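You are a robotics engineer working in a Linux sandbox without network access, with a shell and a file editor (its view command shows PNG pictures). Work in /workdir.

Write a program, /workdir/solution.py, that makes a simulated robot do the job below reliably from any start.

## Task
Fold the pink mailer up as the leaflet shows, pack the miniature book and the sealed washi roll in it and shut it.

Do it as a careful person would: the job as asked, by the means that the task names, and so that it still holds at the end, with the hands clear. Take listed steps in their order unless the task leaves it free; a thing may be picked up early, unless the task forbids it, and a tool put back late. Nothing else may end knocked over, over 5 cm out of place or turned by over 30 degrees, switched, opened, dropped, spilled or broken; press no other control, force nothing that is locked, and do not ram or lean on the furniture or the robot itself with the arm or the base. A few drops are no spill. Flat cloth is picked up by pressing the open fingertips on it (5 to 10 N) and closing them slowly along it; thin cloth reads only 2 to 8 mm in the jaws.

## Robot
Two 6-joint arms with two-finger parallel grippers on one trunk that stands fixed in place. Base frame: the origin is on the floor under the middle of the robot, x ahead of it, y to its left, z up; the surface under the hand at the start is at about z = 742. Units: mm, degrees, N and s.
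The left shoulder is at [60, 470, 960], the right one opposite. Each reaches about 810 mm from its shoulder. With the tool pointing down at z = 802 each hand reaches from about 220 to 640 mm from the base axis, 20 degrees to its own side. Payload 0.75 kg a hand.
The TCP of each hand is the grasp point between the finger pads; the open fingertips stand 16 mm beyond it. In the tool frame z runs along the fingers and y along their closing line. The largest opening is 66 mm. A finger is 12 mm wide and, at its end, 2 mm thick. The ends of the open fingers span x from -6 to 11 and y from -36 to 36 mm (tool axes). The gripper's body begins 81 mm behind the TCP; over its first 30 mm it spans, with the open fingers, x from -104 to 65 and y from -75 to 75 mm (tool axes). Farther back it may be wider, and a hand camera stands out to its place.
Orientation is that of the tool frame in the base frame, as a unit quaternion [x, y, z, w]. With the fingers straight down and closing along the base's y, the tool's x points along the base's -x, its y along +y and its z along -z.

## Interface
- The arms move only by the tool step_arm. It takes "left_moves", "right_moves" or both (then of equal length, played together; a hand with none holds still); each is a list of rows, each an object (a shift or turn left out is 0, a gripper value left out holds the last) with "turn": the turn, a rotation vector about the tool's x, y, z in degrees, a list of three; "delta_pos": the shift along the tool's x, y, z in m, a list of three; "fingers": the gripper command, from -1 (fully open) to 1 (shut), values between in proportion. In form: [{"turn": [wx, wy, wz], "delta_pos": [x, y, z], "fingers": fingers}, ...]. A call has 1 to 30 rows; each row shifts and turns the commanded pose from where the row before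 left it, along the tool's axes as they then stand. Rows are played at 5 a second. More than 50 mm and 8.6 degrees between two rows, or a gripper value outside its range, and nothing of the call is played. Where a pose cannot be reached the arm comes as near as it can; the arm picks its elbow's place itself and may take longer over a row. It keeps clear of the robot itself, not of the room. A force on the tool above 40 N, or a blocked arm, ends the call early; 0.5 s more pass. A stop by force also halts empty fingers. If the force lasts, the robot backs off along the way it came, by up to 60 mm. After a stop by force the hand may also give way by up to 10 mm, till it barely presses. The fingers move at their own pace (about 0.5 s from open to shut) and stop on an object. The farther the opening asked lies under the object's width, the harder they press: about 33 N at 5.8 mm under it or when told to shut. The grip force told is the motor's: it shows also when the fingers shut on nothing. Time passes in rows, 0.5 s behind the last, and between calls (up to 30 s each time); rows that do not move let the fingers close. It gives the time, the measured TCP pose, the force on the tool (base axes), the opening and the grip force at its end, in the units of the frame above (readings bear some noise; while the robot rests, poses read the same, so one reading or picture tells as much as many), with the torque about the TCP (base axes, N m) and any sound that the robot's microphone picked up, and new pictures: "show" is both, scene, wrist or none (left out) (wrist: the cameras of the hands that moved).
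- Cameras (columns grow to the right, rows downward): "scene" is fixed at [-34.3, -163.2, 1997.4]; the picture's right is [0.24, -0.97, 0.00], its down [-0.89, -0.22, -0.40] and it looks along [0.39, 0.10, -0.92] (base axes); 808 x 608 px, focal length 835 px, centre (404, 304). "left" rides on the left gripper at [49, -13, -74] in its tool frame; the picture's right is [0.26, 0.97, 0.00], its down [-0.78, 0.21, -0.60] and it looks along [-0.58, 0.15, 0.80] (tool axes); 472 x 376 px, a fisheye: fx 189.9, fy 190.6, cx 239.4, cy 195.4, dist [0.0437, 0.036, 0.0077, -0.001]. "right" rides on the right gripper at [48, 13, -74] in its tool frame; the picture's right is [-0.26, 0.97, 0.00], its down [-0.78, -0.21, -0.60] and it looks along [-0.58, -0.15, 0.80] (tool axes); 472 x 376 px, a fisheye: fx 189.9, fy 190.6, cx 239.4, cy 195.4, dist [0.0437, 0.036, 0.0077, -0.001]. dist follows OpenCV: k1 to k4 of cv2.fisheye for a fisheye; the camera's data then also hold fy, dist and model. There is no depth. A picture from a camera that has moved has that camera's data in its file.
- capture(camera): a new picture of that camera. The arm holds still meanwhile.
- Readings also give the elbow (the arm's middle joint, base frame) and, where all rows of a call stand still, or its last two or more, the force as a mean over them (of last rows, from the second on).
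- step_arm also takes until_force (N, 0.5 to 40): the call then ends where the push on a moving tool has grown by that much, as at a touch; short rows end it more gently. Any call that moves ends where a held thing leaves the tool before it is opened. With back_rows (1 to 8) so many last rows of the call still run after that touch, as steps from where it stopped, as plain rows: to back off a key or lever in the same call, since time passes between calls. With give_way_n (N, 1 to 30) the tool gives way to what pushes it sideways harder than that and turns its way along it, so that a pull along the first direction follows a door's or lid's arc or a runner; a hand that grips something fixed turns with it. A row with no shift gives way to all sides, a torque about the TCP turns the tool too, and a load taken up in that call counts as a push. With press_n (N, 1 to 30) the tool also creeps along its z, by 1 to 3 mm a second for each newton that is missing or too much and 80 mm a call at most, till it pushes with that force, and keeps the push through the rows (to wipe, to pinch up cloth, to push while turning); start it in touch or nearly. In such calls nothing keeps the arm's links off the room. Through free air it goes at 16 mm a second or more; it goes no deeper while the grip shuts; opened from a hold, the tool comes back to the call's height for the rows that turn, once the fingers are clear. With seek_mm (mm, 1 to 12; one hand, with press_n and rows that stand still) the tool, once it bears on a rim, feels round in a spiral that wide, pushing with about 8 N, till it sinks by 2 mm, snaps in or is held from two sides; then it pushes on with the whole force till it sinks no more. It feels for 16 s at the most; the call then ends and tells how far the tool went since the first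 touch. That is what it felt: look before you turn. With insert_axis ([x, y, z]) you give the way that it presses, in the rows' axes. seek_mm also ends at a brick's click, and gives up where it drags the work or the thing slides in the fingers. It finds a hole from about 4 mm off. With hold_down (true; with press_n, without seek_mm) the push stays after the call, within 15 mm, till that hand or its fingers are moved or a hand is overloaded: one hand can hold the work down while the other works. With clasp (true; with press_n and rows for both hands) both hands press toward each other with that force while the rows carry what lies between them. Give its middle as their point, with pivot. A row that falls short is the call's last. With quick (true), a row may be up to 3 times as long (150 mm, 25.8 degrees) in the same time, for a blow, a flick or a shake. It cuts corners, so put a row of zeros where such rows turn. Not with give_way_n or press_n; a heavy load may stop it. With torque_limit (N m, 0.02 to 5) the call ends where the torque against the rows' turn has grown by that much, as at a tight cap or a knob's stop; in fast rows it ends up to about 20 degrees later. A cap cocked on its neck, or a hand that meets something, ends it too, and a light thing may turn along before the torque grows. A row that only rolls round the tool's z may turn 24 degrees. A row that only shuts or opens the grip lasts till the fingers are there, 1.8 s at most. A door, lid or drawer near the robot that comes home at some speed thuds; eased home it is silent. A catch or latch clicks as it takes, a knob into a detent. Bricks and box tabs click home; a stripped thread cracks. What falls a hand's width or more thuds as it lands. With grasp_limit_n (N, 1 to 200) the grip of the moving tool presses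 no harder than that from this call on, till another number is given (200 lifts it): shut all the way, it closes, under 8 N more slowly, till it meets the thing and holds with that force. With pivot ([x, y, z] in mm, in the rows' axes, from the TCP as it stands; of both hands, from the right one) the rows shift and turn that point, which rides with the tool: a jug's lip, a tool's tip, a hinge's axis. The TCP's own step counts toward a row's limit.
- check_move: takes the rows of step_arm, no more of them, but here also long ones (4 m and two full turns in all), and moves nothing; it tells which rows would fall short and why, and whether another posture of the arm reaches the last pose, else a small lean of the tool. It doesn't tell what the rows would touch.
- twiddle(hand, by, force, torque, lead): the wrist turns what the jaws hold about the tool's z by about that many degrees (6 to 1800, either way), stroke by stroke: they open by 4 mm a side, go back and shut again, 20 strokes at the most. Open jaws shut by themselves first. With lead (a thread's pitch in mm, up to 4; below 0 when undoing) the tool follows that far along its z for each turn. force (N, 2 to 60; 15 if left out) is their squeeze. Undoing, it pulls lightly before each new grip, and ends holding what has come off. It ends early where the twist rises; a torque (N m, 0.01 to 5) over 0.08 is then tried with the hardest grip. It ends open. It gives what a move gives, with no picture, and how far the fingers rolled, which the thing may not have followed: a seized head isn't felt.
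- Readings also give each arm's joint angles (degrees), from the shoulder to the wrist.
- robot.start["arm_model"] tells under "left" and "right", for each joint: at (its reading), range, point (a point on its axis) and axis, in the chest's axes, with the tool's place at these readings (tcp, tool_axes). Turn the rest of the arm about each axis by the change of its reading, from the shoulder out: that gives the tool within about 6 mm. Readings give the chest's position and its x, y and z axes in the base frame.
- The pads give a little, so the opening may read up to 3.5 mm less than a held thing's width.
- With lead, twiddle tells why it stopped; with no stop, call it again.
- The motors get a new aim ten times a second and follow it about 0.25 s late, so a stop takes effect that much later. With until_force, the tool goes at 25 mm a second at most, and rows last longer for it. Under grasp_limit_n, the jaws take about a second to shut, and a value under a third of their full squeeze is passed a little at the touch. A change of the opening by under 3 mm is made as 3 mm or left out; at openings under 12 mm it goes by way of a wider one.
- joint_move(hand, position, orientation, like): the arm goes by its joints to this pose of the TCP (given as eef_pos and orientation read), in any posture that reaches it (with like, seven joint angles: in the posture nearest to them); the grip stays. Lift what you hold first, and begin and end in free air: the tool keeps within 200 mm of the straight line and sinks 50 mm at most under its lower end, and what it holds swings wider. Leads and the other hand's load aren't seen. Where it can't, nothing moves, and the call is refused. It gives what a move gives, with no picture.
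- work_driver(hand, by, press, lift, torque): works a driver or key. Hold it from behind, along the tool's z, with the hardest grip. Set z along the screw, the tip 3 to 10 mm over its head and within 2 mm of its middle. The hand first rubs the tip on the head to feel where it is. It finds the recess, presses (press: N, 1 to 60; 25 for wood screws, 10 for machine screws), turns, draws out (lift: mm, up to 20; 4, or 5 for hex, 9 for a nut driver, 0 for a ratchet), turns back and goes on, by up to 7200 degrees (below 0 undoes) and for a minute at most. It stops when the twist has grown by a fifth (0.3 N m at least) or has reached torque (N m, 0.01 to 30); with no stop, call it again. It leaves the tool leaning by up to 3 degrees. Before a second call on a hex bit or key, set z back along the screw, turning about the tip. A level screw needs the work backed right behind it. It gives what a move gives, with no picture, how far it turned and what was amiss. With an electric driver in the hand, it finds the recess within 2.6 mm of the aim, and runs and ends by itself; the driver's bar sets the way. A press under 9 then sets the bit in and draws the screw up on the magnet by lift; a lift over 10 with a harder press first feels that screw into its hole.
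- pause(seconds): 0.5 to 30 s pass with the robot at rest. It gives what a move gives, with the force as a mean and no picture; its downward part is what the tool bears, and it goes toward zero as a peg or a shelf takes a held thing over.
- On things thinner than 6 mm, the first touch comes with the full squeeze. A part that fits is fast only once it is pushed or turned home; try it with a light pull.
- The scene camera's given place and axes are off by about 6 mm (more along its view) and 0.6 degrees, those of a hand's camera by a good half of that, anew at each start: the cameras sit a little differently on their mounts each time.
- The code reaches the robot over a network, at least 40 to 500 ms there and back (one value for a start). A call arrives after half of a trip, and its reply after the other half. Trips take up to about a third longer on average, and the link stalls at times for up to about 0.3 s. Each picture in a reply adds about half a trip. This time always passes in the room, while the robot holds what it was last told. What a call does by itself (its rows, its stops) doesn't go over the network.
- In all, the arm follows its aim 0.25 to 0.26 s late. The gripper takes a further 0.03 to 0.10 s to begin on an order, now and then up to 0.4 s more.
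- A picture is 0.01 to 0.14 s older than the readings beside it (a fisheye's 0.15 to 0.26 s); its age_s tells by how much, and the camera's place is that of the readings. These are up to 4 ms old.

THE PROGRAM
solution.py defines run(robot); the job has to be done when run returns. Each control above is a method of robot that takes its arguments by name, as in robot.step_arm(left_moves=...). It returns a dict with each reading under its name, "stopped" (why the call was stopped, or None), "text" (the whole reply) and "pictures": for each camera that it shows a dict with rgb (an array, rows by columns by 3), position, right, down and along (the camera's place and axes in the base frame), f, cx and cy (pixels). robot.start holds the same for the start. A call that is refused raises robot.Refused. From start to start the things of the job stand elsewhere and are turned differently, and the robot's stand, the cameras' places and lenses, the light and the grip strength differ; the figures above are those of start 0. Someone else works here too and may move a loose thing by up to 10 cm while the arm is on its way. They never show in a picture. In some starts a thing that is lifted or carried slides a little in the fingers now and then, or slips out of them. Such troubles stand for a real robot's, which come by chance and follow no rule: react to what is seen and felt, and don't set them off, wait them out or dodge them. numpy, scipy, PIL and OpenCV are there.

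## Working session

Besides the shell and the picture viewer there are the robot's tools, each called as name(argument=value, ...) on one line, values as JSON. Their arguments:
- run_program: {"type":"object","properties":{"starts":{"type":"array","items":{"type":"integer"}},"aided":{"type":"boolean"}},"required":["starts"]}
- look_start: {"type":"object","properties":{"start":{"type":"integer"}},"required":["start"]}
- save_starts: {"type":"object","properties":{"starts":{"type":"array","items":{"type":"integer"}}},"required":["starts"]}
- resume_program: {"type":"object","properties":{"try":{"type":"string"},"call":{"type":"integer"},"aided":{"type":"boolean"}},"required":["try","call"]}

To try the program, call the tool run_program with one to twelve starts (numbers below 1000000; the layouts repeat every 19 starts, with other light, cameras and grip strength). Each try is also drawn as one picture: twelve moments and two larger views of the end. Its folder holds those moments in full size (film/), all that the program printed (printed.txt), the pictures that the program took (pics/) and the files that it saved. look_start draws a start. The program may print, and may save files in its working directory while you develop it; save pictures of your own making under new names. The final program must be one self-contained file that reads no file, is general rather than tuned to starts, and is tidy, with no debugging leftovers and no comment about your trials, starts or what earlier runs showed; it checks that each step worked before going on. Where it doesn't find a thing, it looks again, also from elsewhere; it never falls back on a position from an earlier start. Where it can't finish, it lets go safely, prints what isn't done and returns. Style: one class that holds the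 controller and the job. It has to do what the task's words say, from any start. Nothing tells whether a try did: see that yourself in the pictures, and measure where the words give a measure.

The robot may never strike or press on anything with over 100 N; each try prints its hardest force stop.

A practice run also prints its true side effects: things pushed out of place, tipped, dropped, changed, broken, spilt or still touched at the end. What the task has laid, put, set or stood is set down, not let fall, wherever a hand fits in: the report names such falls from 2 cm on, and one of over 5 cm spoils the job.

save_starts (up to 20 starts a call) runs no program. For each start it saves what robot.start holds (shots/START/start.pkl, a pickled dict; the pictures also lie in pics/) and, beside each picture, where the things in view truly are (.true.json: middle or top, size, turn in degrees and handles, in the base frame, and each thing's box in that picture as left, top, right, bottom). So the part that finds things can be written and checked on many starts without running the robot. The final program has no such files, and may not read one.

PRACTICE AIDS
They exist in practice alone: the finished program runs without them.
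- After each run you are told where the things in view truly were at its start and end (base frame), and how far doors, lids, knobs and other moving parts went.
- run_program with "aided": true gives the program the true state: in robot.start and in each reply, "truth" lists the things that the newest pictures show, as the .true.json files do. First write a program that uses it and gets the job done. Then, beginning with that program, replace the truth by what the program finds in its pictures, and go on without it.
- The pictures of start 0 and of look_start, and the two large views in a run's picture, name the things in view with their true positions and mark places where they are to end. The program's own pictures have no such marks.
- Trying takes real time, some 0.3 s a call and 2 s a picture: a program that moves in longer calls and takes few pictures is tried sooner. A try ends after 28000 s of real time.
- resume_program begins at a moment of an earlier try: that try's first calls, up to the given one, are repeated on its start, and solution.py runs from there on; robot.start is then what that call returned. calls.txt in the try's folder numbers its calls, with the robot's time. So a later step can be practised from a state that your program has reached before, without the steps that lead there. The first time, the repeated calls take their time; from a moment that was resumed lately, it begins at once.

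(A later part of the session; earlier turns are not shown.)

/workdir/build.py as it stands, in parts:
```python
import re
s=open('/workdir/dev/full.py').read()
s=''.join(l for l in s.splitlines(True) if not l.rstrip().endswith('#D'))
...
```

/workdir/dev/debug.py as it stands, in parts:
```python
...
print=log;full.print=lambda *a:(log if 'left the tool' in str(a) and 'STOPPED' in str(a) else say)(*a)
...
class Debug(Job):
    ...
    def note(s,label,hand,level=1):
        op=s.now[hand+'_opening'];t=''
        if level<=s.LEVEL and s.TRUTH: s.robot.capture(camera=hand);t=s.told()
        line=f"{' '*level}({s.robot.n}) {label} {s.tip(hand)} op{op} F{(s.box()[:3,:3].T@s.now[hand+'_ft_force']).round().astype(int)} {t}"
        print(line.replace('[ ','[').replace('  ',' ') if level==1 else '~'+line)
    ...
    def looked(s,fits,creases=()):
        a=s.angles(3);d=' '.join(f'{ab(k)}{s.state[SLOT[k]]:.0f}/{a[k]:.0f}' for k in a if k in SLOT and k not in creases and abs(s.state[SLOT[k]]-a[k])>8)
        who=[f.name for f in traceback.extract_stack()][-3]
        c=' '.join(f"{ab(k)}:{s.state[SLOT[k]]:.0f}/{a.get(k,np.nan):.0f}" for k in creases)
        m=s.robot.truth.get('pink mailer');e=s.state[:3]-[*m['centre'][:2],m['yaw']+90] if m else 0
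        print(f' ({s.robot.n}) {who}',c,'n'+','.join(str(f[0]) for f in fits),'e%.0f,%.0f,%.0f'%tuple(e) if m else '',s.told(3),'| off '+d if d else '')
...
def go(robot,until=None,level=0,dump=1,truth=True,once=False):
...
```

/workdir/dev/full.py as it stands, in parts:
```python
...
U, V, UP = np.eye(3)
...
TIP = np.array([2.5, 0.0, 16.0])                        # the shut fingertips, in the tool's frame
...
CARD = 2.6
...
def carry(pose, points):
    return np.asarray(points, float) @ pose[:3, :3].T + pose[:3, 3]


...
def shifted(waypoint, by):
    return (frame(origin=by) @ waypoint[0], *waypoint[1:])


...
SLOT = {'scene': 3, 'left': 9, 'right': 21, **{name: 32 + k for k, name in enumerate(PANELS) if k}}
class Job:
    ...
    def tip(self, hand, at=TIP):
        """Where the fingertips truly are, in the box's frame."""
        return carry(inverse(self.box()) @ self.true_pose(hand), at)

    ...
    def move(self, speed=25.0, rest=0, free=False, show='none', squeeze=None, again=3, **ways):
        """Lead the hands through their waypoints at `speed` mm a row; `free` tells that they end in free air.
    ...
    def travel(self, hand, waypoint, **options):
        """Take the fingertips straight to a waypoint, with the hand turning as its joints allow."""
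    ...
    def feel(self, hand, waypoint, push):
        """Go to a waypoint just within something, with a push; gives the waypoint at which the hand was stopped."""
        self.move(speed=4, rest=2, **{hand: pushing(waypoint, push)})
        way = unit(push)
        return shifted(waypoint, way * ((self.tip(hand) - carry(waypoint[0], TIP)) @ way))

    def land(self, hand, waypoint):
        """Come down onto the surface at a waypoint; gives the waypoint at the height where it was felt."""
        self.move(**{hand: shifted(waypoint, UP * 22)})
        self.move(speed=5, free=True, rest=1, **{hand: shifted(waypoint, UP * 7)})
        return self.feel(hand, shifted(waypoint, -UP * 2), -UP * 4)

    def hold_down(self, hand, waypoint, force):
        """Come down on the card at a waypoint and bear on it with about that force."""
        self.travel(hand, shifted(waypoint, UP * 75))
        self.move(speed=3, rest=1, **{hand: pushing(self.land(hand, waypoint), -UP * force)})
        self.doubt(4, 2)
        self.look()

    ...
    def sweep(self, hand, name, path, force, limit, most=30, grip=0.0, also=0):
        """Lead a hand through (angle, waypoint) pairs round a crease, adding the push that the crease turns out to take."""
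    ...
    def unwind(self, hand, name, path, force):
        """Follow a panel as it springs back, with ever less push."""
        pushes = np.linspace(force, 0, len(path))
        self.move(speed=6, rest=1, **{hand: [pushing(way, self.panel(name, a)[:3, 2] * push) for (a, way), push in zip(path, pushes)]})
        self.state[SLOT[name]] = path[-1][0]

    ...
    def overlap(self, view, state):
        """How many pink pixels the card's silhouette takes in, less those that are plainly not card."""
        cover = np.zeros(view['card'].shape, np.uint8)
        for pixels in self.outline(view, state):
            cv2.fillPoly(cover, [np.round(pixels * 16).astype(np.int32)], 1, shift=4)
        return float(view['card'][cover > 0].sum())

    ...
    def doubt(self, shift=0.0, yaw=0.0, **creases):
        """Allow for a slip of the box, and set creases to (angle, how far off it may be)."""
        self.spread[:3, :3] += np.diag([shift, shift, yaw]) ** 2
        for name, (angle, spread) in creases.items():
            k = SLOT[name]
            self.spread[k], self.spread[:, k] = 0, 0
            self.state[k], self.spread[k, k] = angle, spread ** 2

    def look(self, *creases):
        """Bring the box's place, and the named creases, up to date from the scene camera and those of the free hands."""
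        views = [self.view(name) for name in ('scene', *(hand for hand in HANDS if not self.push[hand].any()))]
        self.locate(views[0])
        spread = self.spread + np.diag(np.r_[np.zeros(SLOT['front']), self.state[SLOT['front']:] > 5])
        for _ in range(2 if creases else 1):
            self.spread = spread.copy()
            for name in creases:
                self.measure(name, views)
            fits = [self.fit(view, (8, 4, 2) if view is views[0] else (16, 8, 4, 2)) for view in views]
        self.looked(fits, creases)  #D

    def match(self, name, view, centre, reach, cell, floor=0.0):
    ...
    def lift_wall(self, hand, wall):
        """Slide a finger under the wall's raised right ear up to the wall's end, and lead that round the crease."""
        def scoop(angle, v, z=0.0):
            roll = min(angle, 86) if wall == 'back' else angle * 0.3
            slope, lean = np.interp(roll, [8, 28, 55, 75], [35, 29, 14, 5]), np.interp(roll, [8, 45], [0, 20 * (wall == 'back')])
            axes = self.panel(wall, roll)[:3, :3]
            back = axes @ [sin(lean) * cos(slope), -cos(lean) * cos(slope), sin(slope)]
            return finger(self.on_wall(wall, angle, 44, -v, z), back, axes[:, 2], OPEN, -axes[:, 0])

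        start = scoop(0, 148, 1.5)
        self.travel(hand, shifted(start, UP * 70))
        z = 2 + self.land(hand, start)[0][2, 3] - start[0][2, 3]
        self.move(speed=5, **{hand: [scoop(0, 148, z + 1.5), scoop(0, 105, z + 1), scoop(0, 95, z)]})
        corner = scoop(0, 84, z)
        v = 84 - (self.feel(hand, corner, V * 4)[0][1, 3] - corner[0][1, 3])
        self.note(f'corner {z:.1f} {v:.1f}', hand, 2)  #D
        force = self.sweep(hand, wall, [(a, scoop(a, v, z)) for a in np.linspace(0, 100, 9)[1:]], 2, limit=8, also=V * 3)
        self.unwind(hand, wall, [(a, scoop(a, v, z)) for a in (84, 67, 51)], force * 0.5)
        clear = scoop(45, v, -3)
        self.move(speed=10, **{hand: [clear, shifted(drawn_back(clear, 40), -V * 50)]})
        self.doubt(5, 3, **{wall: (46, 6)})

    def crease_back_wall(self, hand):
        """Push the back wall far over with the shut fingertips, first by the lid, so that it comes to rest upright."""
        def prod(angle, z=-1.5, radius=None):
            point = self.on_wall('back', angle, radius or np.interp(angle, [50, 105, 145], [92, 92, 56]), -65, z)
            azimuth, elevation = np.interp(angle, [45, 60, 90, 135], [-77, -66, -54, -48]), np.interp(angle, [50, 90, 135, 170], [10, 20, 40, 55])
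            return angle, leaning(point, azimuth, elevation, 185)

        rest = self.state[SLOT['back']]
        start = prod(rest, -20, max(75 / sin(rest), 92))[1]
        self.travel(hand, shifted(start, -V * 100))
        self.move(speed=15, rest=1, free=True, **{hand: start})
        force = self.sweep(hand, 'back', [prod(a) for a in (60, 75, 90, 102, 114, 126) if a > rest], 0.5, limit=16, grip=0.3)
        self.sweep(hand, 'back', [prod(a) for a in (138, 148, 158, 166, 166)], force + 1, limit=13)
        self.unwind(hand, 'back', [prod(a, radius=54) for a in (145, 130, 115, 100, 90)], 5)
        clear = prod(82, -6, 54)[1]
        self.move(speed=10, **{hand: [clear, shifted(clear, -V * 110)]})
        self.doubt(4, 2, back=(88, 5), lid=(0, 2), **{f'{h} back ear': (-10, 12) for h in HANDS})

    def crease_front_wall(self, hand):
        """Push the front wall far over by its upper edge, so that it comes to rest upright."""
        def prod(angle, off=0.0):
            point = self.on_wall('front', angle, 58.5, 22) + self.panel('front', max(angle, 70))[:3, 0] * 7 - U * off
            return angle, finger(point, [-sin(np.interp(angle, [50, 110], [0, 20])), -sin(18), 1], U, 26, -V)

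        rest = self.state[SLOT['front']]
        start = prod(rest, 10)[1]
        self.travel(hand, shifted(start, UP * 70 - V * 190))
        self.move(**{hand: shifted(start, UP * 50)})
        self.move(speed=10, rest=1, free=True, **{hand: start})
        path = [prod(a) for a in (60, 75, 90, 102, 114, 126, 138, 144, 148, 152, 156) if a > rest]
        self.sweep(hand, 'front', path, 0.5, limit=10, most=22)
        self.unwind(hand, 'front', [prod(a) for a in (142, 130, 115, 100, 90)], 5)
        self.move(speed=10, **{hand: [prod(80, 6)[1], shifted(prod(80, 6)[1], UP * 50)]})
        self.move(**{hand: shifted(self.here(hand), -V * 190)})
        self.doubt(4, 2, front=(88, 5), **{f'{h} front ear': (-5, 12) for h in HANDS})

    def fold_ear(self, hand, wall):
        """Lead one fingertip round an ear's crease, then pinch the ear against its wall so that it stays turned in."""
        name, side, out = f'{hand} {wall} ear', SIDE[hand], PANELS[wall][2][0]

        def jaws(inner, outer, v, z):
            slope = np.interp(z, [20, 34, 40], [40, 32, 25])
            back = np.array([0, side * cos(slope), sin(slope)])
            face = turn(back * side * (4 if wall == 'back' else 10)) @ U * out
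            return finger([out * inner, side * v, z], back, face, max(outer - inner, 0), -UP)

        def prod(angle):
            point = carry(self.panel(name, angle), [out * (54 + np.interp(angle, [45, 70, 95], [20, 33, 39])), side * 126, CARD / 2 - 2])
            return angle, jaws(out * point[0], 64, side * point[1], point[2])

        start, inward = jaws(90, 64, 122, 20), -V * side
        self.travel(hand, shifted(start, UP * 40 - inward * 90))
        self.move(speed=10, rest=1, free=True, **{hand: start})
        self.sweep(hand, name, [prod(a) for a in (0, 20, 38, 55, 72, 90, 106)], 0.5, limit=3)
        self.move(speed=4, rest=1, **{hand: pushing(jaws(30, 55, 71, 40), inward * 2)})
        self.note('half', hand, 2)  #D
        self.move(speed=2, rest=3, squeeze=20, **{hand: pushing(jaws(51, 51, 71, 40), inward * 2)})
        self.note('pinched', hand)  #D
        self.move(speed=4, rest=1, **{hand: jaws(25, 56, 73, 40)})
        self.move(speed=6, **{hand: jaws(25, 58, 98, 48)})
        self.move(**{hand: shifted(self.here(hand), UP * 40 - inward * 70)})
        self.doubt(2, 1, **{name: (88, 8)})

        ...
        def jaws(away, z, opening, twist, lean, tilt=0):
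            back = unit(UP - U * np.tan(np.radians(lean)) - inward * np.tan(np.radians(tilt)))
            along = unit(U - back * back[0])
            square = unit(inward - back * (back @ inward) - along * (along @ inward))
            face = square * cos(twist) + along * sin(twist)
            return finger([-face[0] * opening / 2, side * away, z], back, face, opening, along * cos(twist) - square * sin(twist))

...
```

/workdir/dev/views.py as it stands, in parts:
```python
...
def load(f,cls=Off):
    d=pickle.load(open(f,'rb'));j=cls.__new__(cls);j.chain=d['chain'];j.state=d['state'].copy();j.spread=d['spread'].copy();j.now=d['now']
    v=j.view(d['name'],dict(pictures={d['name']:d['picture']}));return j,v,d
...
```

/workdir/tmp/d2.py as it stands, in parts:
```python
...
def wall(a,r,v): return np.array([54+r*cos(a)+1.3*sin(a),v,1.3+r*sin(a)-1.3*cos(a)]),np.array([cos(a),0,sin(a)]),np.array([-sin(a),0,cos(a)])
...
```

View /workdir/tmp/a.png

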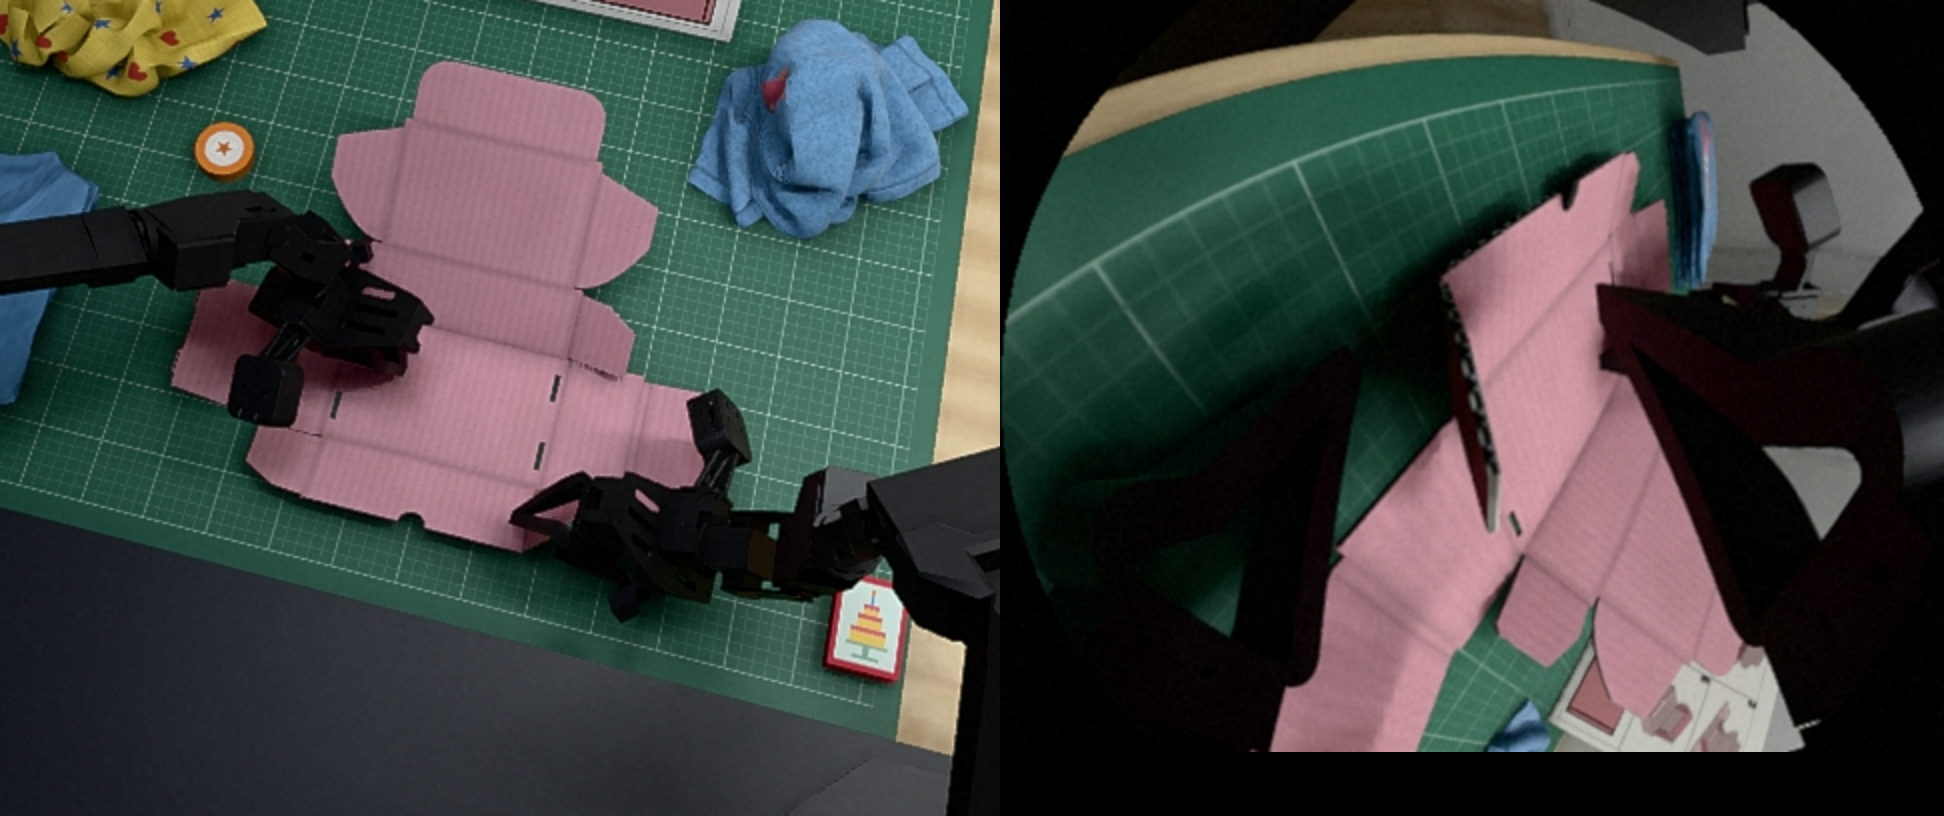

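```bash
cd /workdir && for r in runs/064_start1 runs/065_start* runs/067_start*; do echo == $r; grep -E "corner|fold (back|front):|STOPPED" $r/log.txt | cut -c1-150 | head -6; done; grep -h "pinched" runs/06[4-7]_start*/log.txt | awk '{print}' | grep -E "\[-?5[0-9]" | cut -c1-70 | sort -k6 | awk '{printf "%s | ", $0; if (NR%2==0) print ""}'
```

```text
== runs/064_start1
 (232) fold back:88/86 n161,25 e2,-6,-1 back=86 Lbe=-14 Rbe=-11 @369,-92 y1 
 (251) fold front:86/86 n143,89 e3,-5,-1 front=86 Lfe=-15 Rfe=-12 @369,-92 y1 | off Rfe2/-12 Lfe1/-15
   STOPPED stopped in row 3 (right hand): the held thing left the tool; the commanded pose is now the
   STOPPED stopped in row 2 (right hand): the held thing left the tool; the commanded pose is now the
   STOPPED stopped in row 4 (left hand): the held thing left the tool; the commanded pose is now the 
   STOPPED stopped in row 5 (left hand): the held thing left the tool; the commanded pose is now the 
== runs/065_start0
~  (132) corner 0.1 86.8 [ 99.5 -67.9  27. ] op65.9 F[-5 -7  5] 
 (144) fold back:45/43 n219,79 e2,2,0 back=43 @361,-89 y-2 
~  (159) corner 0.8 87.3 [-95.2 -68.4  28.1] op65.9 F[ -3 -11   8] 
 (171) fold front:40/39 n143,116 e2,2,0 front=39 @371,-87 y3 
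 (226) fold back:86/84 n117,22 e4,1,0 back=84 Lbe=-13 Rbe=-8 @369,-97 y0 
 (245) fold front:88/nan n73,84 e4,2,0 Lfe=-10 Rfe=-4 @369,-97 y0 
== runs/065_start2
~  (134) corner 2.0 87.3 [100.2 -68.4  29.1] op66.0 F[-6 -7  3] 
 (146) fold back:46/45 n203,62 e3,1,-1 back=45 @365,-94 y1 
~  (161) corner 1.4 85.5 [-96.2 -66.5  28.1] op66.0 F[-3 -8  3] 
 (173) fold front:48/46 n184,106 e4,1,-0 front=46 @371,-94 y3 
 (228) fold back:87/86 n197,15 e3,0,-1 back=86 Lbe=-16 Rbe=-14 @369,-97 y2 
 (247) fold front:87/nan n180,103 e6,2,-0 Lfe=-11 Rfe=-6 @370,-97 y2 
== runs/065_start3
~  (128) corner 1.5 87.6 [101.6 -68.7  28.8] op65.9 F[-5 -8  6] 
 (140) fold back:45/44 n200,76 e1,4,0 back=44 @358,-87 y-2 
~  (155) corner 1.1 87.2 [-94.6 -68.3  28.2] op65.9 F[ -3 -12  10] 
 (167) fold front:47/46 n184,113 e1,3,0 front=46 @366,-87 y1 
 (222) fold back:87/85 n179,26 e1,3,0 back=85 Lbe=-14 Rbe=-10 @368,-96 y0 
 (241) fold front:88/84 n174,90 e1,2,1 front=84 Lfe=-14 Rfe=-10 @369,-95 y0 | off Rfe-0/-10 Lfe2/-14
== runs/065_start4
~  (128) corner 1.9 87.4 [100.6 -68.5  28.8] op66.0 F[-5 -9  5] 
 (140) fold back:46/44 n198,56 e2,-1,-0 back=44 @359,-86 y-2 
~  (155) corner 1.7 87.8 [-95.2 -68.9  28. ] op65.7 F[ -3 -13   8] 
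 (167) fold front:41/40 n160,114 e2,-1,0 front=40 @371,-85 y3 
 (222) fold back:87/86 n122,19 e3,-2,-1 back=86 Lbe=-16 Rbe=-15 @370,-97 y1 
 (241) fold front:87/86 n90,84 e4,-2,-0 front=86 Lfe=-16 Rfe=-14 @370,-96 y1 | off Lfe-5/-16
== runs/067_start0
~  (132) corner 0.0 87.1 [100.  -68.2  27. ] op65.9 F[-5 -7  4] 
 (144) fold back:45/43 n222,88 e2,1,-0 back=43 @362,-86 y-1 
   STOPPED stopped in row 12 (right hand): the force on the tool passed its limit at 45 N (the readin
 (165) fold front:2/0 n224,89 e2,1,-0  @363,-88 y-1 
   STOPPED stopped in row 9 (right hand): the force on the tool passed its limit at 47 N (the reading
 (177) fold front:3/0 n226,88 e2,1,-0  @363,-88 y-1 
== runs/067_start5
~  (128) corner 0.9 86.2 [100.4 -67.2  28.4] op66.0 F[-4 -7  5] 
 (140) fold back:46/44 n207,85 e-3,-3,-1 back=44 @373,-82 y0 
~  (155) corner 0.7 85.5 [-95.5 -66.6  27.2] op65.8 F[-2 -7  8] 
 (167) fold front:47/45 n190,120 e-4,-3,-0 front=45 @381,-81 y3 
 (226) fold back:88/86 n183,119 e-4,-3,-1 back=86 Lbe=-16 Rbe=-15 @373,-91 y0 
 (245) fold front:87/nan n210,78 e-3,-3,-0 Lfe=-13 Rfe=-9 @373,-91 y0 | off Lfe-1/-13
== runs/067_start6
~  (132) corner 0.3 86.6 [ 98.  -67.6  27.4] op66.0 F[-4 -6  2] 
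 (144) fold back:45/44 n210,67 e3,-0,-0 back=44 @359,-85 y-2 
~  (159) corner 0.6 85.7 [-96.3 -66.8  27.5] op66.0 F[-2 -8  6] 
 (171) fold front:48/46 n222,118 e2,0,-0 front=46 @365,-86 y1 
 (226) fold back:89/87 n178,118 e4,0,-0 back=87 Lbe=-20 Rbe=-14 @368,-96 y0 
 (245) fold front:88/nan n216,114 e2,-1,0 Lfe=-17 Rfe=-17 @369,-95 y0 | off Rfe6/-17 Lfe-1/-17
== runs/067_start7
~  (128) corner 1.2 86.1 [ 98.5 -67.2  28.3] op65.9 F[-4 -7  4] 
 (140) fold back:44/43 n216,69 e3,-1,-0 back=43 @359,-81 y-4 
~  (155) corner 1.4 85.9 [-96.9 -66.9  29.1] op65.9 F[-3 -4  1] 
 (167) fold front:44/42 n221,129 e3,-0,-0 front=42 @368,-79 y0 
 (226) fold back:87/85 n185,119 e3,-1,-0 back=85 Lbe=-16 Rbe=-11 @368,-96 y0 
 (245) fold front:101/84 n207,93 e4,-3,0 front=84 Lfe=-13 Rfe=-9 @369,-95 y0 
 (257) pinched [52. -71.5 40. ] op3.9 F[-3 -3 3]  |  (257) pinched [52.8 -71.7 40. ] op4.1 F[-2 -3 3]  | 
 (303) pinched [51. 71.3 38. ] op4.3 F[-5 6 3]  |  (329) pinched [-55.4 66.6 41. ] op5.4 F[ 5 -10 -7]  | 
 (273) pinched [-50.5 -69.4 40.3] op2.7 F[5 3 1]  |  (257) pinched [51.9 -71.7 40.8] op3.9 F[-4 -3 3]  | 
 (257) pinched [52.8 -71.2 41.4] op4.0 F[0 -2 2]  |  (263) pinched [52.2 -71.  40.3] op4.1 F[-1 -3 2]  | 
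 (307) pinched [52.8 71.8 38.8] op4.2 F[-1 5 3]  |  (307) pinched [51. 71.3 39.2] op4.2 F[-4 5 2]  | 
 (253) pinched [51.1 -70.4 40.7] op4.3 F[-2 -2 3]  |  (307) pinched [50.9 71.5 39.8] op4.3 F[-3 6 1]  | 
 (307) pinched [54.5 72.8 39.8] op4.3 F[-3 6 3]  |  (253) pinched [51.7 -70.2 40.8] op4.3 F[-4 -4 4]  | 
 (303) pinched [51.4 72. 37.6] op4.3 F[-5 6 3]  |  (259) pinched [51.9 -70.6 38.4] op4.4 F[-3 -4 2]  | 
 (312) pinched [50.1 70.5 39.4] op4.4 F[-3 3 3]  |  (323) pinched [-52.8 67.1 41.4] op5.3 F[4 -6 1]  | 
 (328) pinched [-52.7 67.2 40.1] op5.3 F[4 -7 -6]  |  (323) pinched [-54.4 67.4 38.7] op5.5 F[5 -9 -7]  | 
 (319) pinched [-54.3 67.3 41.6] op5.6 F[4 -8 -7]  |  (323) pinched [-53.  65.9 41.5] op5.7 F[4 -7 -7]  | 
 (319) pinched [-53.1 68.1 40.1] op5.8 F[5 -8 -1]  |  (323) pinched [-50.3 66.4 41.9] op5.9 F[4 -7 -6]  | 
```

```bash
cd /workdir && cat tmp/bench.py; cat dev/views.py; ls runs/067_start7/view24* runs/067_start7/view27*; for r in runs/065_start* runs/067_start[56]; do awk '/MARK rears/,/MARK lears/' $r/log.txt | grep -E "pinched|half|Rfe:" | tail -3| cut -c1-100; done
```

```text
import sys,re;sys.path.insert(0,'/workdir/dev')
from views import *
import builtins;print=builtins.print
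import importlib.util
def mod(p):
    sp=importlib.util.spec_from_file_location('m',p);m=importlib.util.module_from_spec(sp);sp.loader.exec_module(m);return m
def looks(run):
    fs=sorted(glob.glob(f'/workdir/runs/{run}/view*.pkl'));G=[]
    for f in fs:
        d=pickle.load(open(f,'rb'))
        if 'look' not in d['where']: continue
        if d['name']=='scene': G.append([])
        G[-1].append(d)
    return G
def replay(M,g,creases,noise=0):
    class J(M.Job):
        scanned=note=keep=looked=lambda *a:None
        def view(s,name): d=[x for x in g if x['name']==name][0];s.now=d['now'];return M.Job.view(s,name,dict(pictures={name:d['picture']}))
        def looked(s,f,c): s.f=f
    j=J.__new__(J);d=g[0];j.chain=d['chain'];j.state=d['state'].copy();j.spread=d['spread'].copy()
    j.push={h:np.zeros(3)+(h not in[x['name'] for x in g]) for h in HANDS};j.look(*creases);return j
def main(run):
    L={int(m[1]):m for m in re.finditer(r'\((\d+)\) (\w+) (\w+:)?',open(f'/workdir/runs/{run}/log.txt').read())};A={ab(k):k for k in PANELS}
    Ms=[mod(p) for p in sys.argv[2:]];out=[];base=None
    for g in looks(run):
        d=g[-1];m=d['truth']['pink mailer'];T=np.array([*m['centre'][:2],m['yaw']+90]);l=L.get(d['n'])
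        if not l: continue
        cr=[A[l[3][:-1]]] if l[3] else [];js=[replay(M,g,cr) for M in Ms];e=[j.state[:3]-T for j in js]
        if base is None and l[2]=='slide_blank': base=e[0]
        if d['n']>200: out.append(np.array(e)-base);VERB and print(d['n'],l[2],l[3] or '',*[f"| {x-base} n{[f[0] for f in j.f]} {[round(j.state[SLOT[c]]) for c in cr]}" for x,j in zip(e,js)],[true_angles(d,3).get(c) for c in cr])
    print(run,'rms',np.sqrt((np.array(out)**2).mean(0)).tolist().__repr__()[:0],*np.sqrt((np.array(out)**2).mean(0)),'max',*np.abs(out).max(0))
VERB=',' not in sys.argv[1]
from multiprocessing import Pool
if __name__=='__main__': Pool(2).map(main,[r for r in sys.argv[1].split(',') if r])
import sys;sys.path.insert(0,'/workdir/dev')
from debug import *
class Off(Job):
    scanned=note=keep=looked=peek=found=audit=lambda *a:None
def load(f,cls=Off):
    d=pickle.load(open(f,'rb'));j=cls.__new__(cls);j.chain=d['chain'];j.state=d['state'].copy();j.spread=d['spread'].copy();j.now=d['now']
    v=j.view(d['name'],dict(pictures={d['name']:d['picture']}));return j,v,d
def true_angles(d,fresh=1): return {short(k):v['now'] for k,v in d['truth'].items() if 'now' in v and v['n']>d['n']-fresh}
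def overlay(j,v,scale=2,state=None):
    im=cv2.resize(np.ascontiguousarray(v['rgb'][...,::-1]),None,fx=scale,fy=scale,interpolation=cv2.INTER_CUBIC)
    for n,X in j.panels(state).items():
        p=along_edges(PANELS[n][3],3,0)[0]
        px=(j.project(v,carry(j.box(state)@X,p),state)+.5)*scale-.5
        for q in px:
            if np.abs(q).max()<5000: cv2.circle(im,tuple(np.round(q).astype(int)),1,(255,80,0),-1)
    if v['name']=='scene':
        c=(j.project(v,carry(j.box(),[[50,0,0]]))[0]*scale).astype(int);im=im[max(0,c[1]-376):c[1]+376,max(0,c[0]-472):c[0]+472]
        im=cv2.resize(im,(944,752))
    return im
if __name__=='__main__':
    ims=[]
    for f in sys.argv[1:]:
        j,v,d=load(f);im=overlay(j,v);cv2.putText(im,os.path.basename(f),(8,24),0,.8,(0,255,255),2);ims.append(im)
        print(os.path.basename(f),d['where'][-2:],j.state[:3],{ab(k):round(a) for k,a in true_angles(d).items() if abs(a)>3})
    if len(ims)%2 and len(ims)>1: ims.append(ims[0]*0)
    out=np.vstack([np.hstack(ims[i:i+2]) for i in range(0,len(ims),2)])
    s=min(1,1500/out.shape[1]);cv2.imwrite('/workdir/tmp/a.png',cv2.resize(out,None,fx=s,fy=s,interpolation=cv2.INTER_AREA))
runs/067_start7/view244s.pkl
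runs/067_start7/view245r.pkl
runs/067_start7/view277s.pkl
runs/067_start7/view278r.pkl
~  (272) half [-43.7 -69.5  41. ] op24.0 F[-5 -6  5] 
 (273) pinched [-48.9 -68.6 40.8] op4.1 F[4 3 3] 
 (278) fold Rfe:87/91 n109,100 e7,2,-0 Rfe=91 @369,-97 y0 | off Lbe-21/-13
~  (277) half [-42.1 -69.1  41.9] op24.9 F[ 2 -1 -1] 
 (278) pinched [-48.3 -68.3 41.4] op4.4 F[6 2 0] 
 (283) fold Rfe:87/94 n173,172 e6,0,-1 Rfe=94 @371,-96 y3 
~  (268) half [-42.4 -68.1  42. ] op24.5 F[-2 -2  1] 
 (269) pinched [-49.9 -67.2 42. ] op4.7 F[5 3 0] 
 (274) fold Rfe:88/92 n228,164 e1,1,1 Rfe=92 @366,-95 y0 | off Lfe3/-14
~  (268) half [-44.4 -69.6  42.3] op20.1 F[-4 -5  7] 
 (269) pinched [-49.5 -68.6 41.7] op4.3 F[4 3 2] 
 (274) fold Rfe:88/92 n85,99 e6,-1,-1 Rfe=92 @371,-96 y1 | off Lfe-2/-16
~  (272) half [-41.6 -70.   42.4] op25.7 F[-2 -4  4] 
 (273) pinched [-48.2 -68.9 41.6] op4.3 F[6 6 1] 
 (278) fold Rfe:88/93 n242,184 e-3,-4,-1 Rfe=93 @372,-90 y0 | off Lfe-1/-13
~  (272) half [-41.2 -69.4  41.9] op25.0 F[ 0 -1  1] 
 (273) pinched [-48.9 -69.2 41. ] op4.0 F[4 5 0] 
 (278) fold Rfe:88/94 n228,202 e2,-1,-0 Rfe=94 @367,-95 y0 | off Lfe-0/-17
```

```bash
cd /workdir && export OMP_NUM_THREADS=1 && python3 dev/views.py runs/067_start7/view244s.pkl runs/067_start7/view245r.pkl runs/067_start7/view277s.pkl runs/067_start7/view278r.pkl; cat > tmp/scan.py <<'E'
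import sys;sys.path.insert(0,'/workdir/dev')
from views import *
import builtins;print=builtins.print
name=sys.argv[1]
for f in sys.argv[2:]:
    j,v,d=load(f);k=SLOT[name];tr=np.arange(0,125,8)
    if 's0' in dir(): j.state=s0.copy()
    s0=j.state.copy()
    s=np.array([j.overlap(v,np.r_[j.state[:k],a,j.state[k+1:]]) for a in tr]);print(f[-9:],dict(zip(tr.tolist(),(s-s.max()).astype(int).tolist())))
E
python3 tmp/scan.py front runs/067_start7/view244s.pkl runs/067_start7/view245r.pkl;python3 tmp/scan.py 'right front ear' runs/067_start7/view277s.pkl runs/067_start7/view278r.pkl
```

```text
w244s.pkl {0: -5811, 8: -5692, 16: -5444, 24: -5081, 32: -4650, 40: -4050, 48: -3367, 56: -2642, 64: -1813, 72: -929, 80: -120, 88: -33, 96: 0, 104: -11, 112: -18, 120: -39}
w245r.pkl {0: -1117, 8: -1008, 16: -870, 24: -700, 32: -548, 40: -417, 48: -288, 56: -174, 64: -58, 72: 0, 80: -46, 88: -131, 96: -136, 104: -141, 112: -149, 120: -168}
w277s.pkl {0: -1, 8: -1, 16: 0, 24: 0, 32: 0, 40: 0, 48: 0, 56: 0, 64: 0, 72: 0, 80: 0, 88: 0, 96: 0, 104: 0, 112: 0, 120: 0}
w278r.pkl {0: 0, 8: -10, 16: -16, 24: -19, 32: -23, 40: -23, 48: -24, 56: -24, 64: -24, 72: -24, 80: -24, 88: -24, 96: -24, 104: -24, 112: -24, 120: -24}
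```

View /workdir/tmp/a.png

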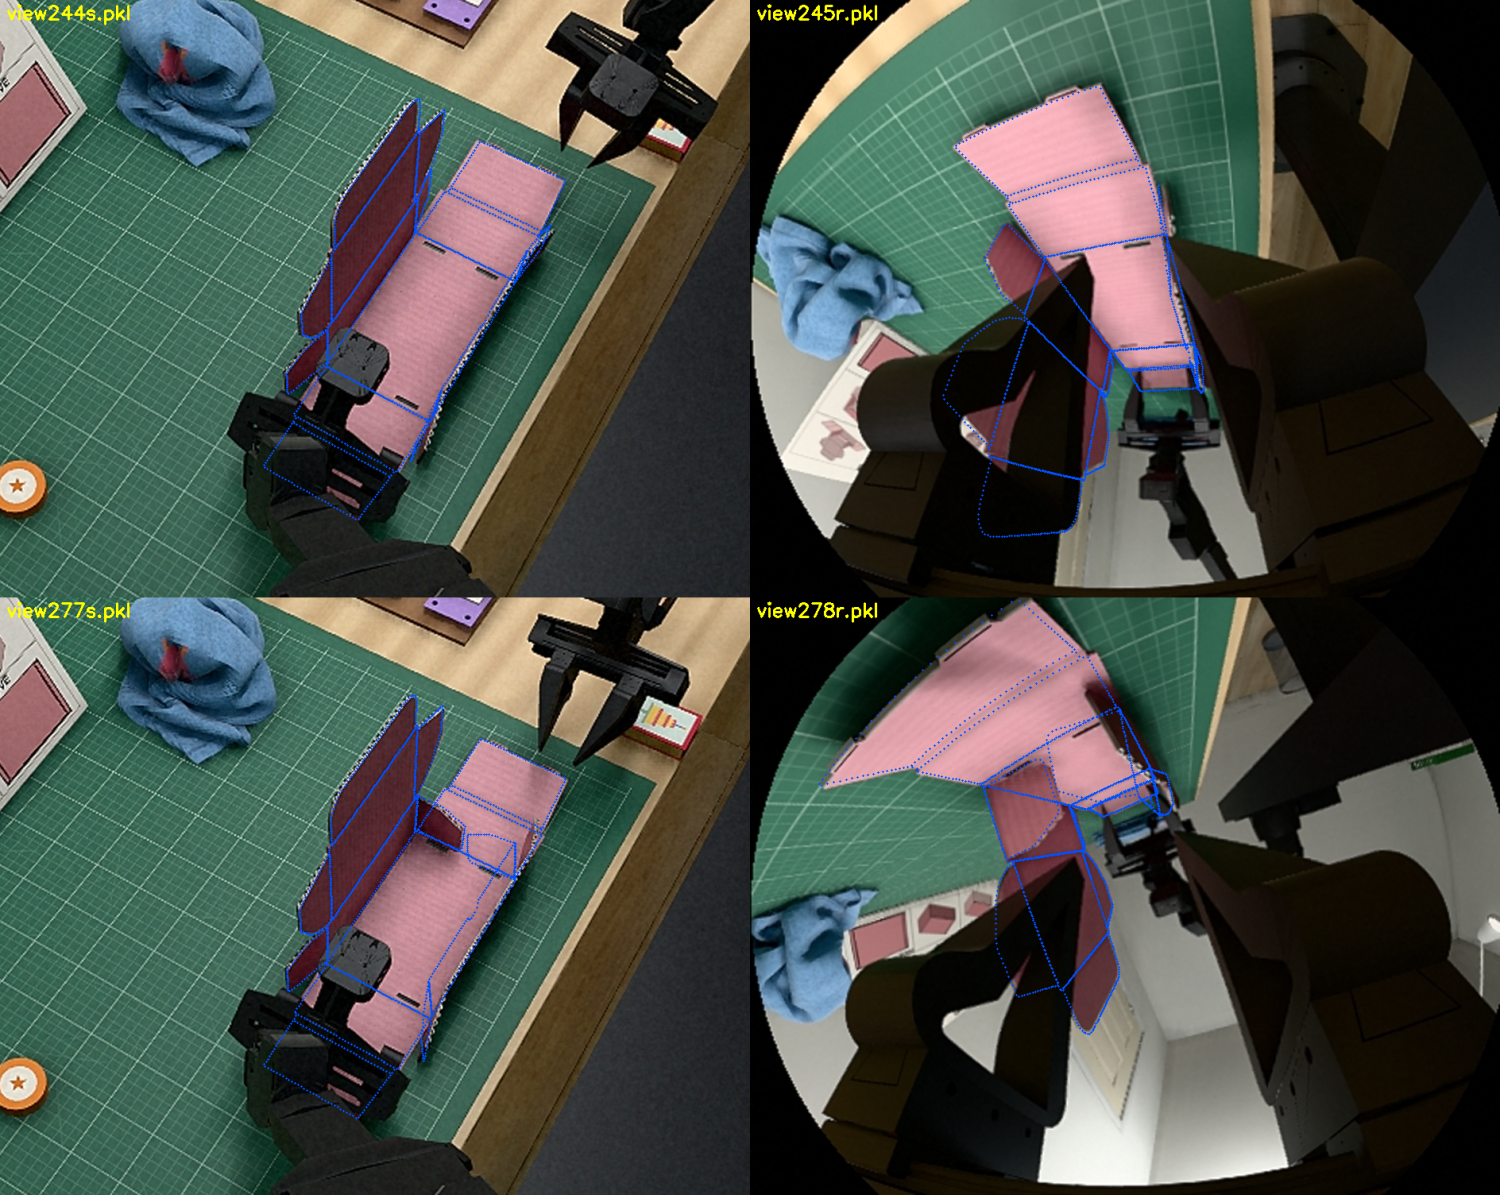

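```bash
cd /workdir && cp dev/full.py old/full_067.py
python3 - <<'E'
p='/workdir/dev/full.py';s=open(p).read()
old=s[s.index("        start = scoop(0, 148, 1.5)\n"):s.index("        self.unwind(hand, wall, [(a, scoop(a, v, z))")]
new='''        rest = self.state[SLOT[wall]]
        start = scoop(max(rest - 8, 0), 148, 1.5)
        self.travel(hand, shifted(start, UP * 70))
        if rest < 10:
            z = 2.5 + self.land(hand, start)[0][2, 3] - start[0][2, 3]
            trim = self.glide(hand, [scoop(0, v, z + over) for v, over in ((135, 4), (120, 3), (108, 2), (99, 1), (92, 0.3))])
            corner = scoop(0, 84, z + trim)
            v = 84 - (self.feel(hand, corner, V * 4)[0][1, 3] - corner[0][1, 3])
        else:
            v, z = 78, 0
            self.move(speed=10, rest=1, free=True, **{hand: [shifted(start, UP * 20), start]})
            self.move(speed=6, rest=1, **{hand: scoop(rest - 8, v)})
        self.note(f'corner {z:.1f} {v:.1f}', hand, 2)  #D
        force = self.sweep(hand, wall, [(a, scoop(a, v, z)) for a in np.linspace(0, 100, 9) if a > rest - 4 and a], 2, limit=8, also=V * 3)
'''
s=s.replace(old,new)
s=s.replace('''    def hold_down(self, hand''','''    def glide(self, hand, way):
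        """Go through waypoints just above the mat, on which a fingertip would stick; gives the trim in height that it takes."""
        trim = 0.0
        for waypoint in way:
            self.move(speed=5, rest=1, **{hand: shifted(waypoint, UP * trim)})
            trim += 0.8 * (carry(waypoint[0], TIP) - self.tip(hand))[2]
            self.note(f'glide {carry(waypoint[0], TIP)[2]:.1f} trim {trim:.1f}', hand, 2)  #D
        return trim

    def hold_down(self, hand''')
s=s.replace('''        self.looked(fits, creases)  #D
''','''        for wall in ('front', 'back'):
            self.state[SLOT[wall]] = min(self.state[SLOT[wall]], 90)
        self.looked(fits, creases)  #D
''')
s=s.replace('''        self.note('pinched', hand)  #D
        self.move(speed=4, rest=1, **{hand: jaws(25, 56, 73, 40)})''','''        self.note('pinched', hand)  #D
        doubled = self.now[hand + '_opening'] > 1.25 * CARD
        self.move(speed=4, rest=1, **{hand: jaws(25, 56, 73, 40)})''')
s=s.replace("self.doubt(2, 1, **{name: (88, 8)})","self.doubt(2, 1, **{name: (90 if doubled else 15, 8)})")
s=s.replace("self.doubt(4, 2, back=(88, 5)","self.doubt(4, 2, back=(86, 5)").replace("self.doubt(4, 2, front=(88, 5)","self.doubt(4, 2, front=(86, 5)")
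open(p,'w').write(s)
E
cat > solution.py <<'E'
import sys; sys.path.insert(0,'/workdir/dev')
from debug import *
def run(robot): go(robot,until='crease')
E
grep MARK runs/065_start[34]/log.txt | grep lift
```

```text
runs/065_start3/log.txt:MARK lift call 90 t 171
runs/065_start4/log.txt:MARK lift call 90 t 179
```

resume_program(try="runs/067_start0", call=94, aided=true)

```text
start 0: the program ran to its end; ended at 327 s after 91 calls; force stops 0; side effects: none; picture: runs/069_start0/film.png
truly, at the start (base frame, mm): pink mailer middle [341.0, 9.0, 743.0], turned -105.0 degrees; miniature book middle [458.0, -277.0, 751.0], turned -5.0 degrees; pink mailer inside top [345.0, 8.0, 745.0], turned -105.0 degrees; sealed washi roll middle [524.0, 143.0, 750.0], turned -107.0 degrees; pink mailer left front ear middle [289.0, 135.0, 743.0], turned to -0.0 degrees (shut 90.0, open 0.0); pink mailer left outer wall middle [371.0, 123.0, 743.0], turned to -0.0 degrees (shut 90.0, open 0.0); pink mailer left wall top middle [379.0, 155.0, 743.0], turned to 0.0 degrees (shut 90.0, open 0.0); pink mailer left inner wall middle [387.0, 186.0, 743.0], turned to 0.0 degrees (shut 90.0, open 0.0); pink mailer right inner wall middle [294.0, -168.0, 743.0], turned to 0.0 degrees (shut 90.0, open 0.0); pink mailer right wall top middle [303.0, -137.0, 743.0], turned to 0.0 degrees (shut 90.0, open 0.0); pink mailer right back ear middle [393.0, -117.0, 743.0], turned to 0.0 degrees (shut 90.0, open 0.0); folded blue t-shirt middle [369.0, 320.0, 773.0], turned -89.0 degrees; pink mailer front wall middle [260.0, 30.0, 743.0], turned to 0.0 degrees (shut 90.0, open 0.0); pink mailer right outer wall middle [311.0, -105.0, 743.0], turned to -0.0 degrees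 (shut 90.0, open 0.0); pink mailer left back ear middle [448.0, 93.0, 743.0], turned to 0.0 degrees (shut 90.0, open 0.0); pink mailer right lid wing middle [476.0, -128.0, 743.0], turned to 0.0 degrees (shut 90.0, open 0.0)
truly, at the end (base frame, mm): pink mailer middle [366.0, -87.0, 743.0], turned -88.0 degrees; miniature book middle [268.0, -431.0, 751.0], turned -90.0 degrees; pink mailer inside top [370.0, -87.0, 745.0], turned -88.0 degrees; sealed washi roll middle [524.0, 143.0, 750.0], turned -107.0 degrees; pink mailer right front ear middle [301.0, -196.0, 769.0], turned to 18.6 degrees (shut 90.0, open 0.0); pink mailer right inner wall middle [371.0, -269.0, 752.0], turned to 16.3 degrees (shut 90.0, open 0.0); pink mailer right wall top middle [370.0, -238.0, 744.0], turned to 0.3 degrees (shut 90.0, open 0.0); pink mailer right outer wall middle [369.0, -205.0, 744.0], turned to 0.0 degrees (shut 90.0, open 0.0); pink mailer left inner wall middle [361.0, 96.0, 750.0], turned to 11.7 degrees (shut 90.0, open 0.0); pink mailer left wall top middle [362.0, 64.0, 744.0], turned to 0.1 degrees (shut 90.0, open 0.0); pink mailer right back ear middle [439.0, -192.0, 768.0], turned to 17.7 degrees (shut 90.0, open 0.0); pink mailer front wall middle [291.0, -89.0, 764.0], turned to 45.2 degrees (shut 90.0, open 0.0); pink mailer left outer wall middle [363.0, 31.0, 744.0], turned to 0.3 degrees (shut 90.0, open 0.0); pink mailer left front ear middle [289.0, 20.0, 764.0], turned to 0.5 degrees (shut 90.0, open 0.0); pink mailer left back ear middle [437.0, 24.0, 763.0], turned to 0.6 degrees (shut 90.0, open 0.0); folded blue t-shirt middle [369.0, 320.0, 773.0], turned -89.0 degrees
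truly, parts that move: pink mailer left front ear turns from 90 (shut) to 0 (open) degrees: -0 at the start, -0 to 0.5 on the way, 0.5 at the end; pink mailer left outer wall turns from 90 (shut) to 0 (open) degrees: -0 at the start, -0 to 0.4 on the way, 0.3 at the end; pink mailer left wall top turns from 90 (shut) to 0 (open) degrees: 0 at the start, 0 to 0.1 on the way, 0.1 at the end; pink mailer left inner wall turns from 90 (shut) to 0 (open) degrees: 0 at the start, 0 to 11.7 on the way, 11.7 at the end; pink mailer right inner wall turns from 90 (shut) to 0 (open) degrees: 0 at the start, 0 to 16.3 on the way, 16.3 at the end; pink mailer right wall top turns from 90 (shut) to 0 (open) degrees: 0 at the start, 0 to 0.3 on the way, 0.3 at the end; pink mailer right back ear turns from 90 (shut) to 0 (open) degrees: 0 at the start, 0 to 41.7 on the way, 17.7 at the end; pink mailer front wall turns from 90 (shut) to 0 (open) degrees: 0 at the start, 0 to 92.1 on the way, 45.2 at the end
crease 184; END front=45 Li=12 Rfe=19 Rbe=18 Ri=16 @366,-87 y2
```

```bash
cd /workdir && cut -c1-130 runs/069_start0/log.txt
```

```text
RESUME lift 0.5
~  (99) pressed [  79.9 -106.1    0.7] op57.2 F[ 2  0 20] 
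~  (100) shut [  79.7 -105.1    0.8] op54.8 F[ 1  0 21] 
 (101) tilted [80.2 -98.6 17.9] op52.1 F[-6 -6 20] 
 (106) fold Rbe:13/16 n215,201,97 e3,1,0 Rbe=16 @360,-89 y-1 
~  (111) pressed [ -81.2 -105.6    0.9] op57.2 F[ 0 -2 22] 
~  (112) shut [ -81.3 -105.3    0.9] op55.9 F[ 0  0 26] 
 (113) tilted [-80.8 -98.1 18.7] op52.9 F[-3 -6 21] 
 (118) fold Rfe:22/17 n186,204,149 e2,0,0 Rfe=17 @361,-87 y-1 
 (126) hold_down  n226,162 e2,1,0  @361,-87 y-1 
~  (131) glide 31.6 trim 0.1 [  99.1 -116.3   31.5] op65.9 F[ 3  0 -3] 
~  (132) glide 30.6 trim 0.2 [  98.9 -102.3   30.4] op65.9 F[-4 -2  3] 
~  (133) glide 29.6 trim 1.2 [ 99.3 -91.6  28.4] op65.9 F[-3 -2  2] 
~  (134) glide 28.6 trim 1.8 [ 99.1 -82.2  27.9] op65.9 F[-4 -2  2] 
~  (135) glide 27.9 trim 1.3 [ 99.2 -75.   28.5] op65.9 F[-4 -3  3] 
~  (136) corner 0.6 86.4 [ 99.7 -67.5  27. ] op65.9 F[-5 -6  2] 
~  (137) 12 f2.0 b2.4 [ 90.5 -67.8  34.4] op65.9 F[ 7  1 -9] 
~  (138) 25 f4.2 b2.3 [ 79.8 -70.5  41.5] op65.9 F[ 7 -1 -9] 
~  (139) 38 f6.5 b0.5 [ 67.5 -74.1  48.1] op65.9 F[ 8 -1 -9] 
~  (140) 50 f7.0 b-0.4 [ 55.5 -78.   51.7] op65.9 F[ 5 -4 -1] 
~  (141) 62 f6.7 b-0.5 [ 44.3 -81.   52.4] op65.9 F[ 5 -5  1] 
~  (142) 75 f6.4 b-1.3 [ 32.4 -84.   50. ] op65.9 F[ 5 -4  2] 
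~  (143) 88 f5.7 b-2.1 [ 21.6 -84.2  44.9] op65.9 F[ 6 -3 -5] 
~  (144) 100 f4.7 b1.5 [ 16.1 -84.2  44.4] op65.9 F[ 9 -1 -6] 
 (148) fold back:45/44 n219,89 e1,1,0 back=44 @361,-87 y-1 
 (157) hold_down  n219,100 e2,1,0  @361,-87 y-1 
~  (162) glide 32.3 trim -0.4 [ -96.1 -116.2   32.8] op65.9 F[-1 -2 -4] 
~  (163) glide 31.3 trim 2.3 [ -98.7 -103.    27.9] op65.9 F[-2 -2  2] 
~  (164) glide 30.3 trim 0.7 [-96.7 -89.6  32.3] op65.9 F[-1 -1 -2] 
~  (165) glide 29.3 trim 1.6 [-97.5 -81.   28.1] op65.9 F[-2 -2  2] 
~  (166) glide 28.6 trim 1.9 [-97.4 -75.6  28.3] op65.9 F[-3 -2  3] 
~  (167) corner 1.3 86.3 [-98.4 -67.4  28.1] op65.9 F[-3 -4  2] 
~  (168) 12 f2.0 b1.8 [-96.1 -67.3  36.1] op65.9 F[  0  -1 -10] 
~  (169) 25 f3.8 b3.3 [-91.7 -67.8  43.7] op65.9 F[ -2  -2 -12] 
~  (170) 38 f6.3 b-0.0 [-82.4 -68.9  54. ] op65.9 F[-5 -4 -9] 
~  (171) 50 f6.3 b-3.6 [-71.1 -70.1  62.5] op65.9 F[-5 -3 -2] 
~  (172) 62 f4.5 b-0.5 [-64.1 -71.   65.6] op65.9 F[-7 -3 -2] 
~  (173) 75 f4.3 b-0.0 [-53.7 -71.7  67.1] op65.9 F[-8 -6 -1] 
~  (174) 88 f4.3 b-0.7 [-42.4 -72.8  68. ] op65.9 F[-8 -6  0] 
~  (175) 100 f4.0 b0.3 [-32.5 -73.2  68.1] op65.9 F[-8 -6  1] 
 (179) fold front:46/45 n178,123 e2,2,-0 front=45 @366,-87 y2 
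MARK crease call 184 t 327
END front=45 Li=12 Rfe=19 Rbe=18 Ri=16 @366,-87 y2
```

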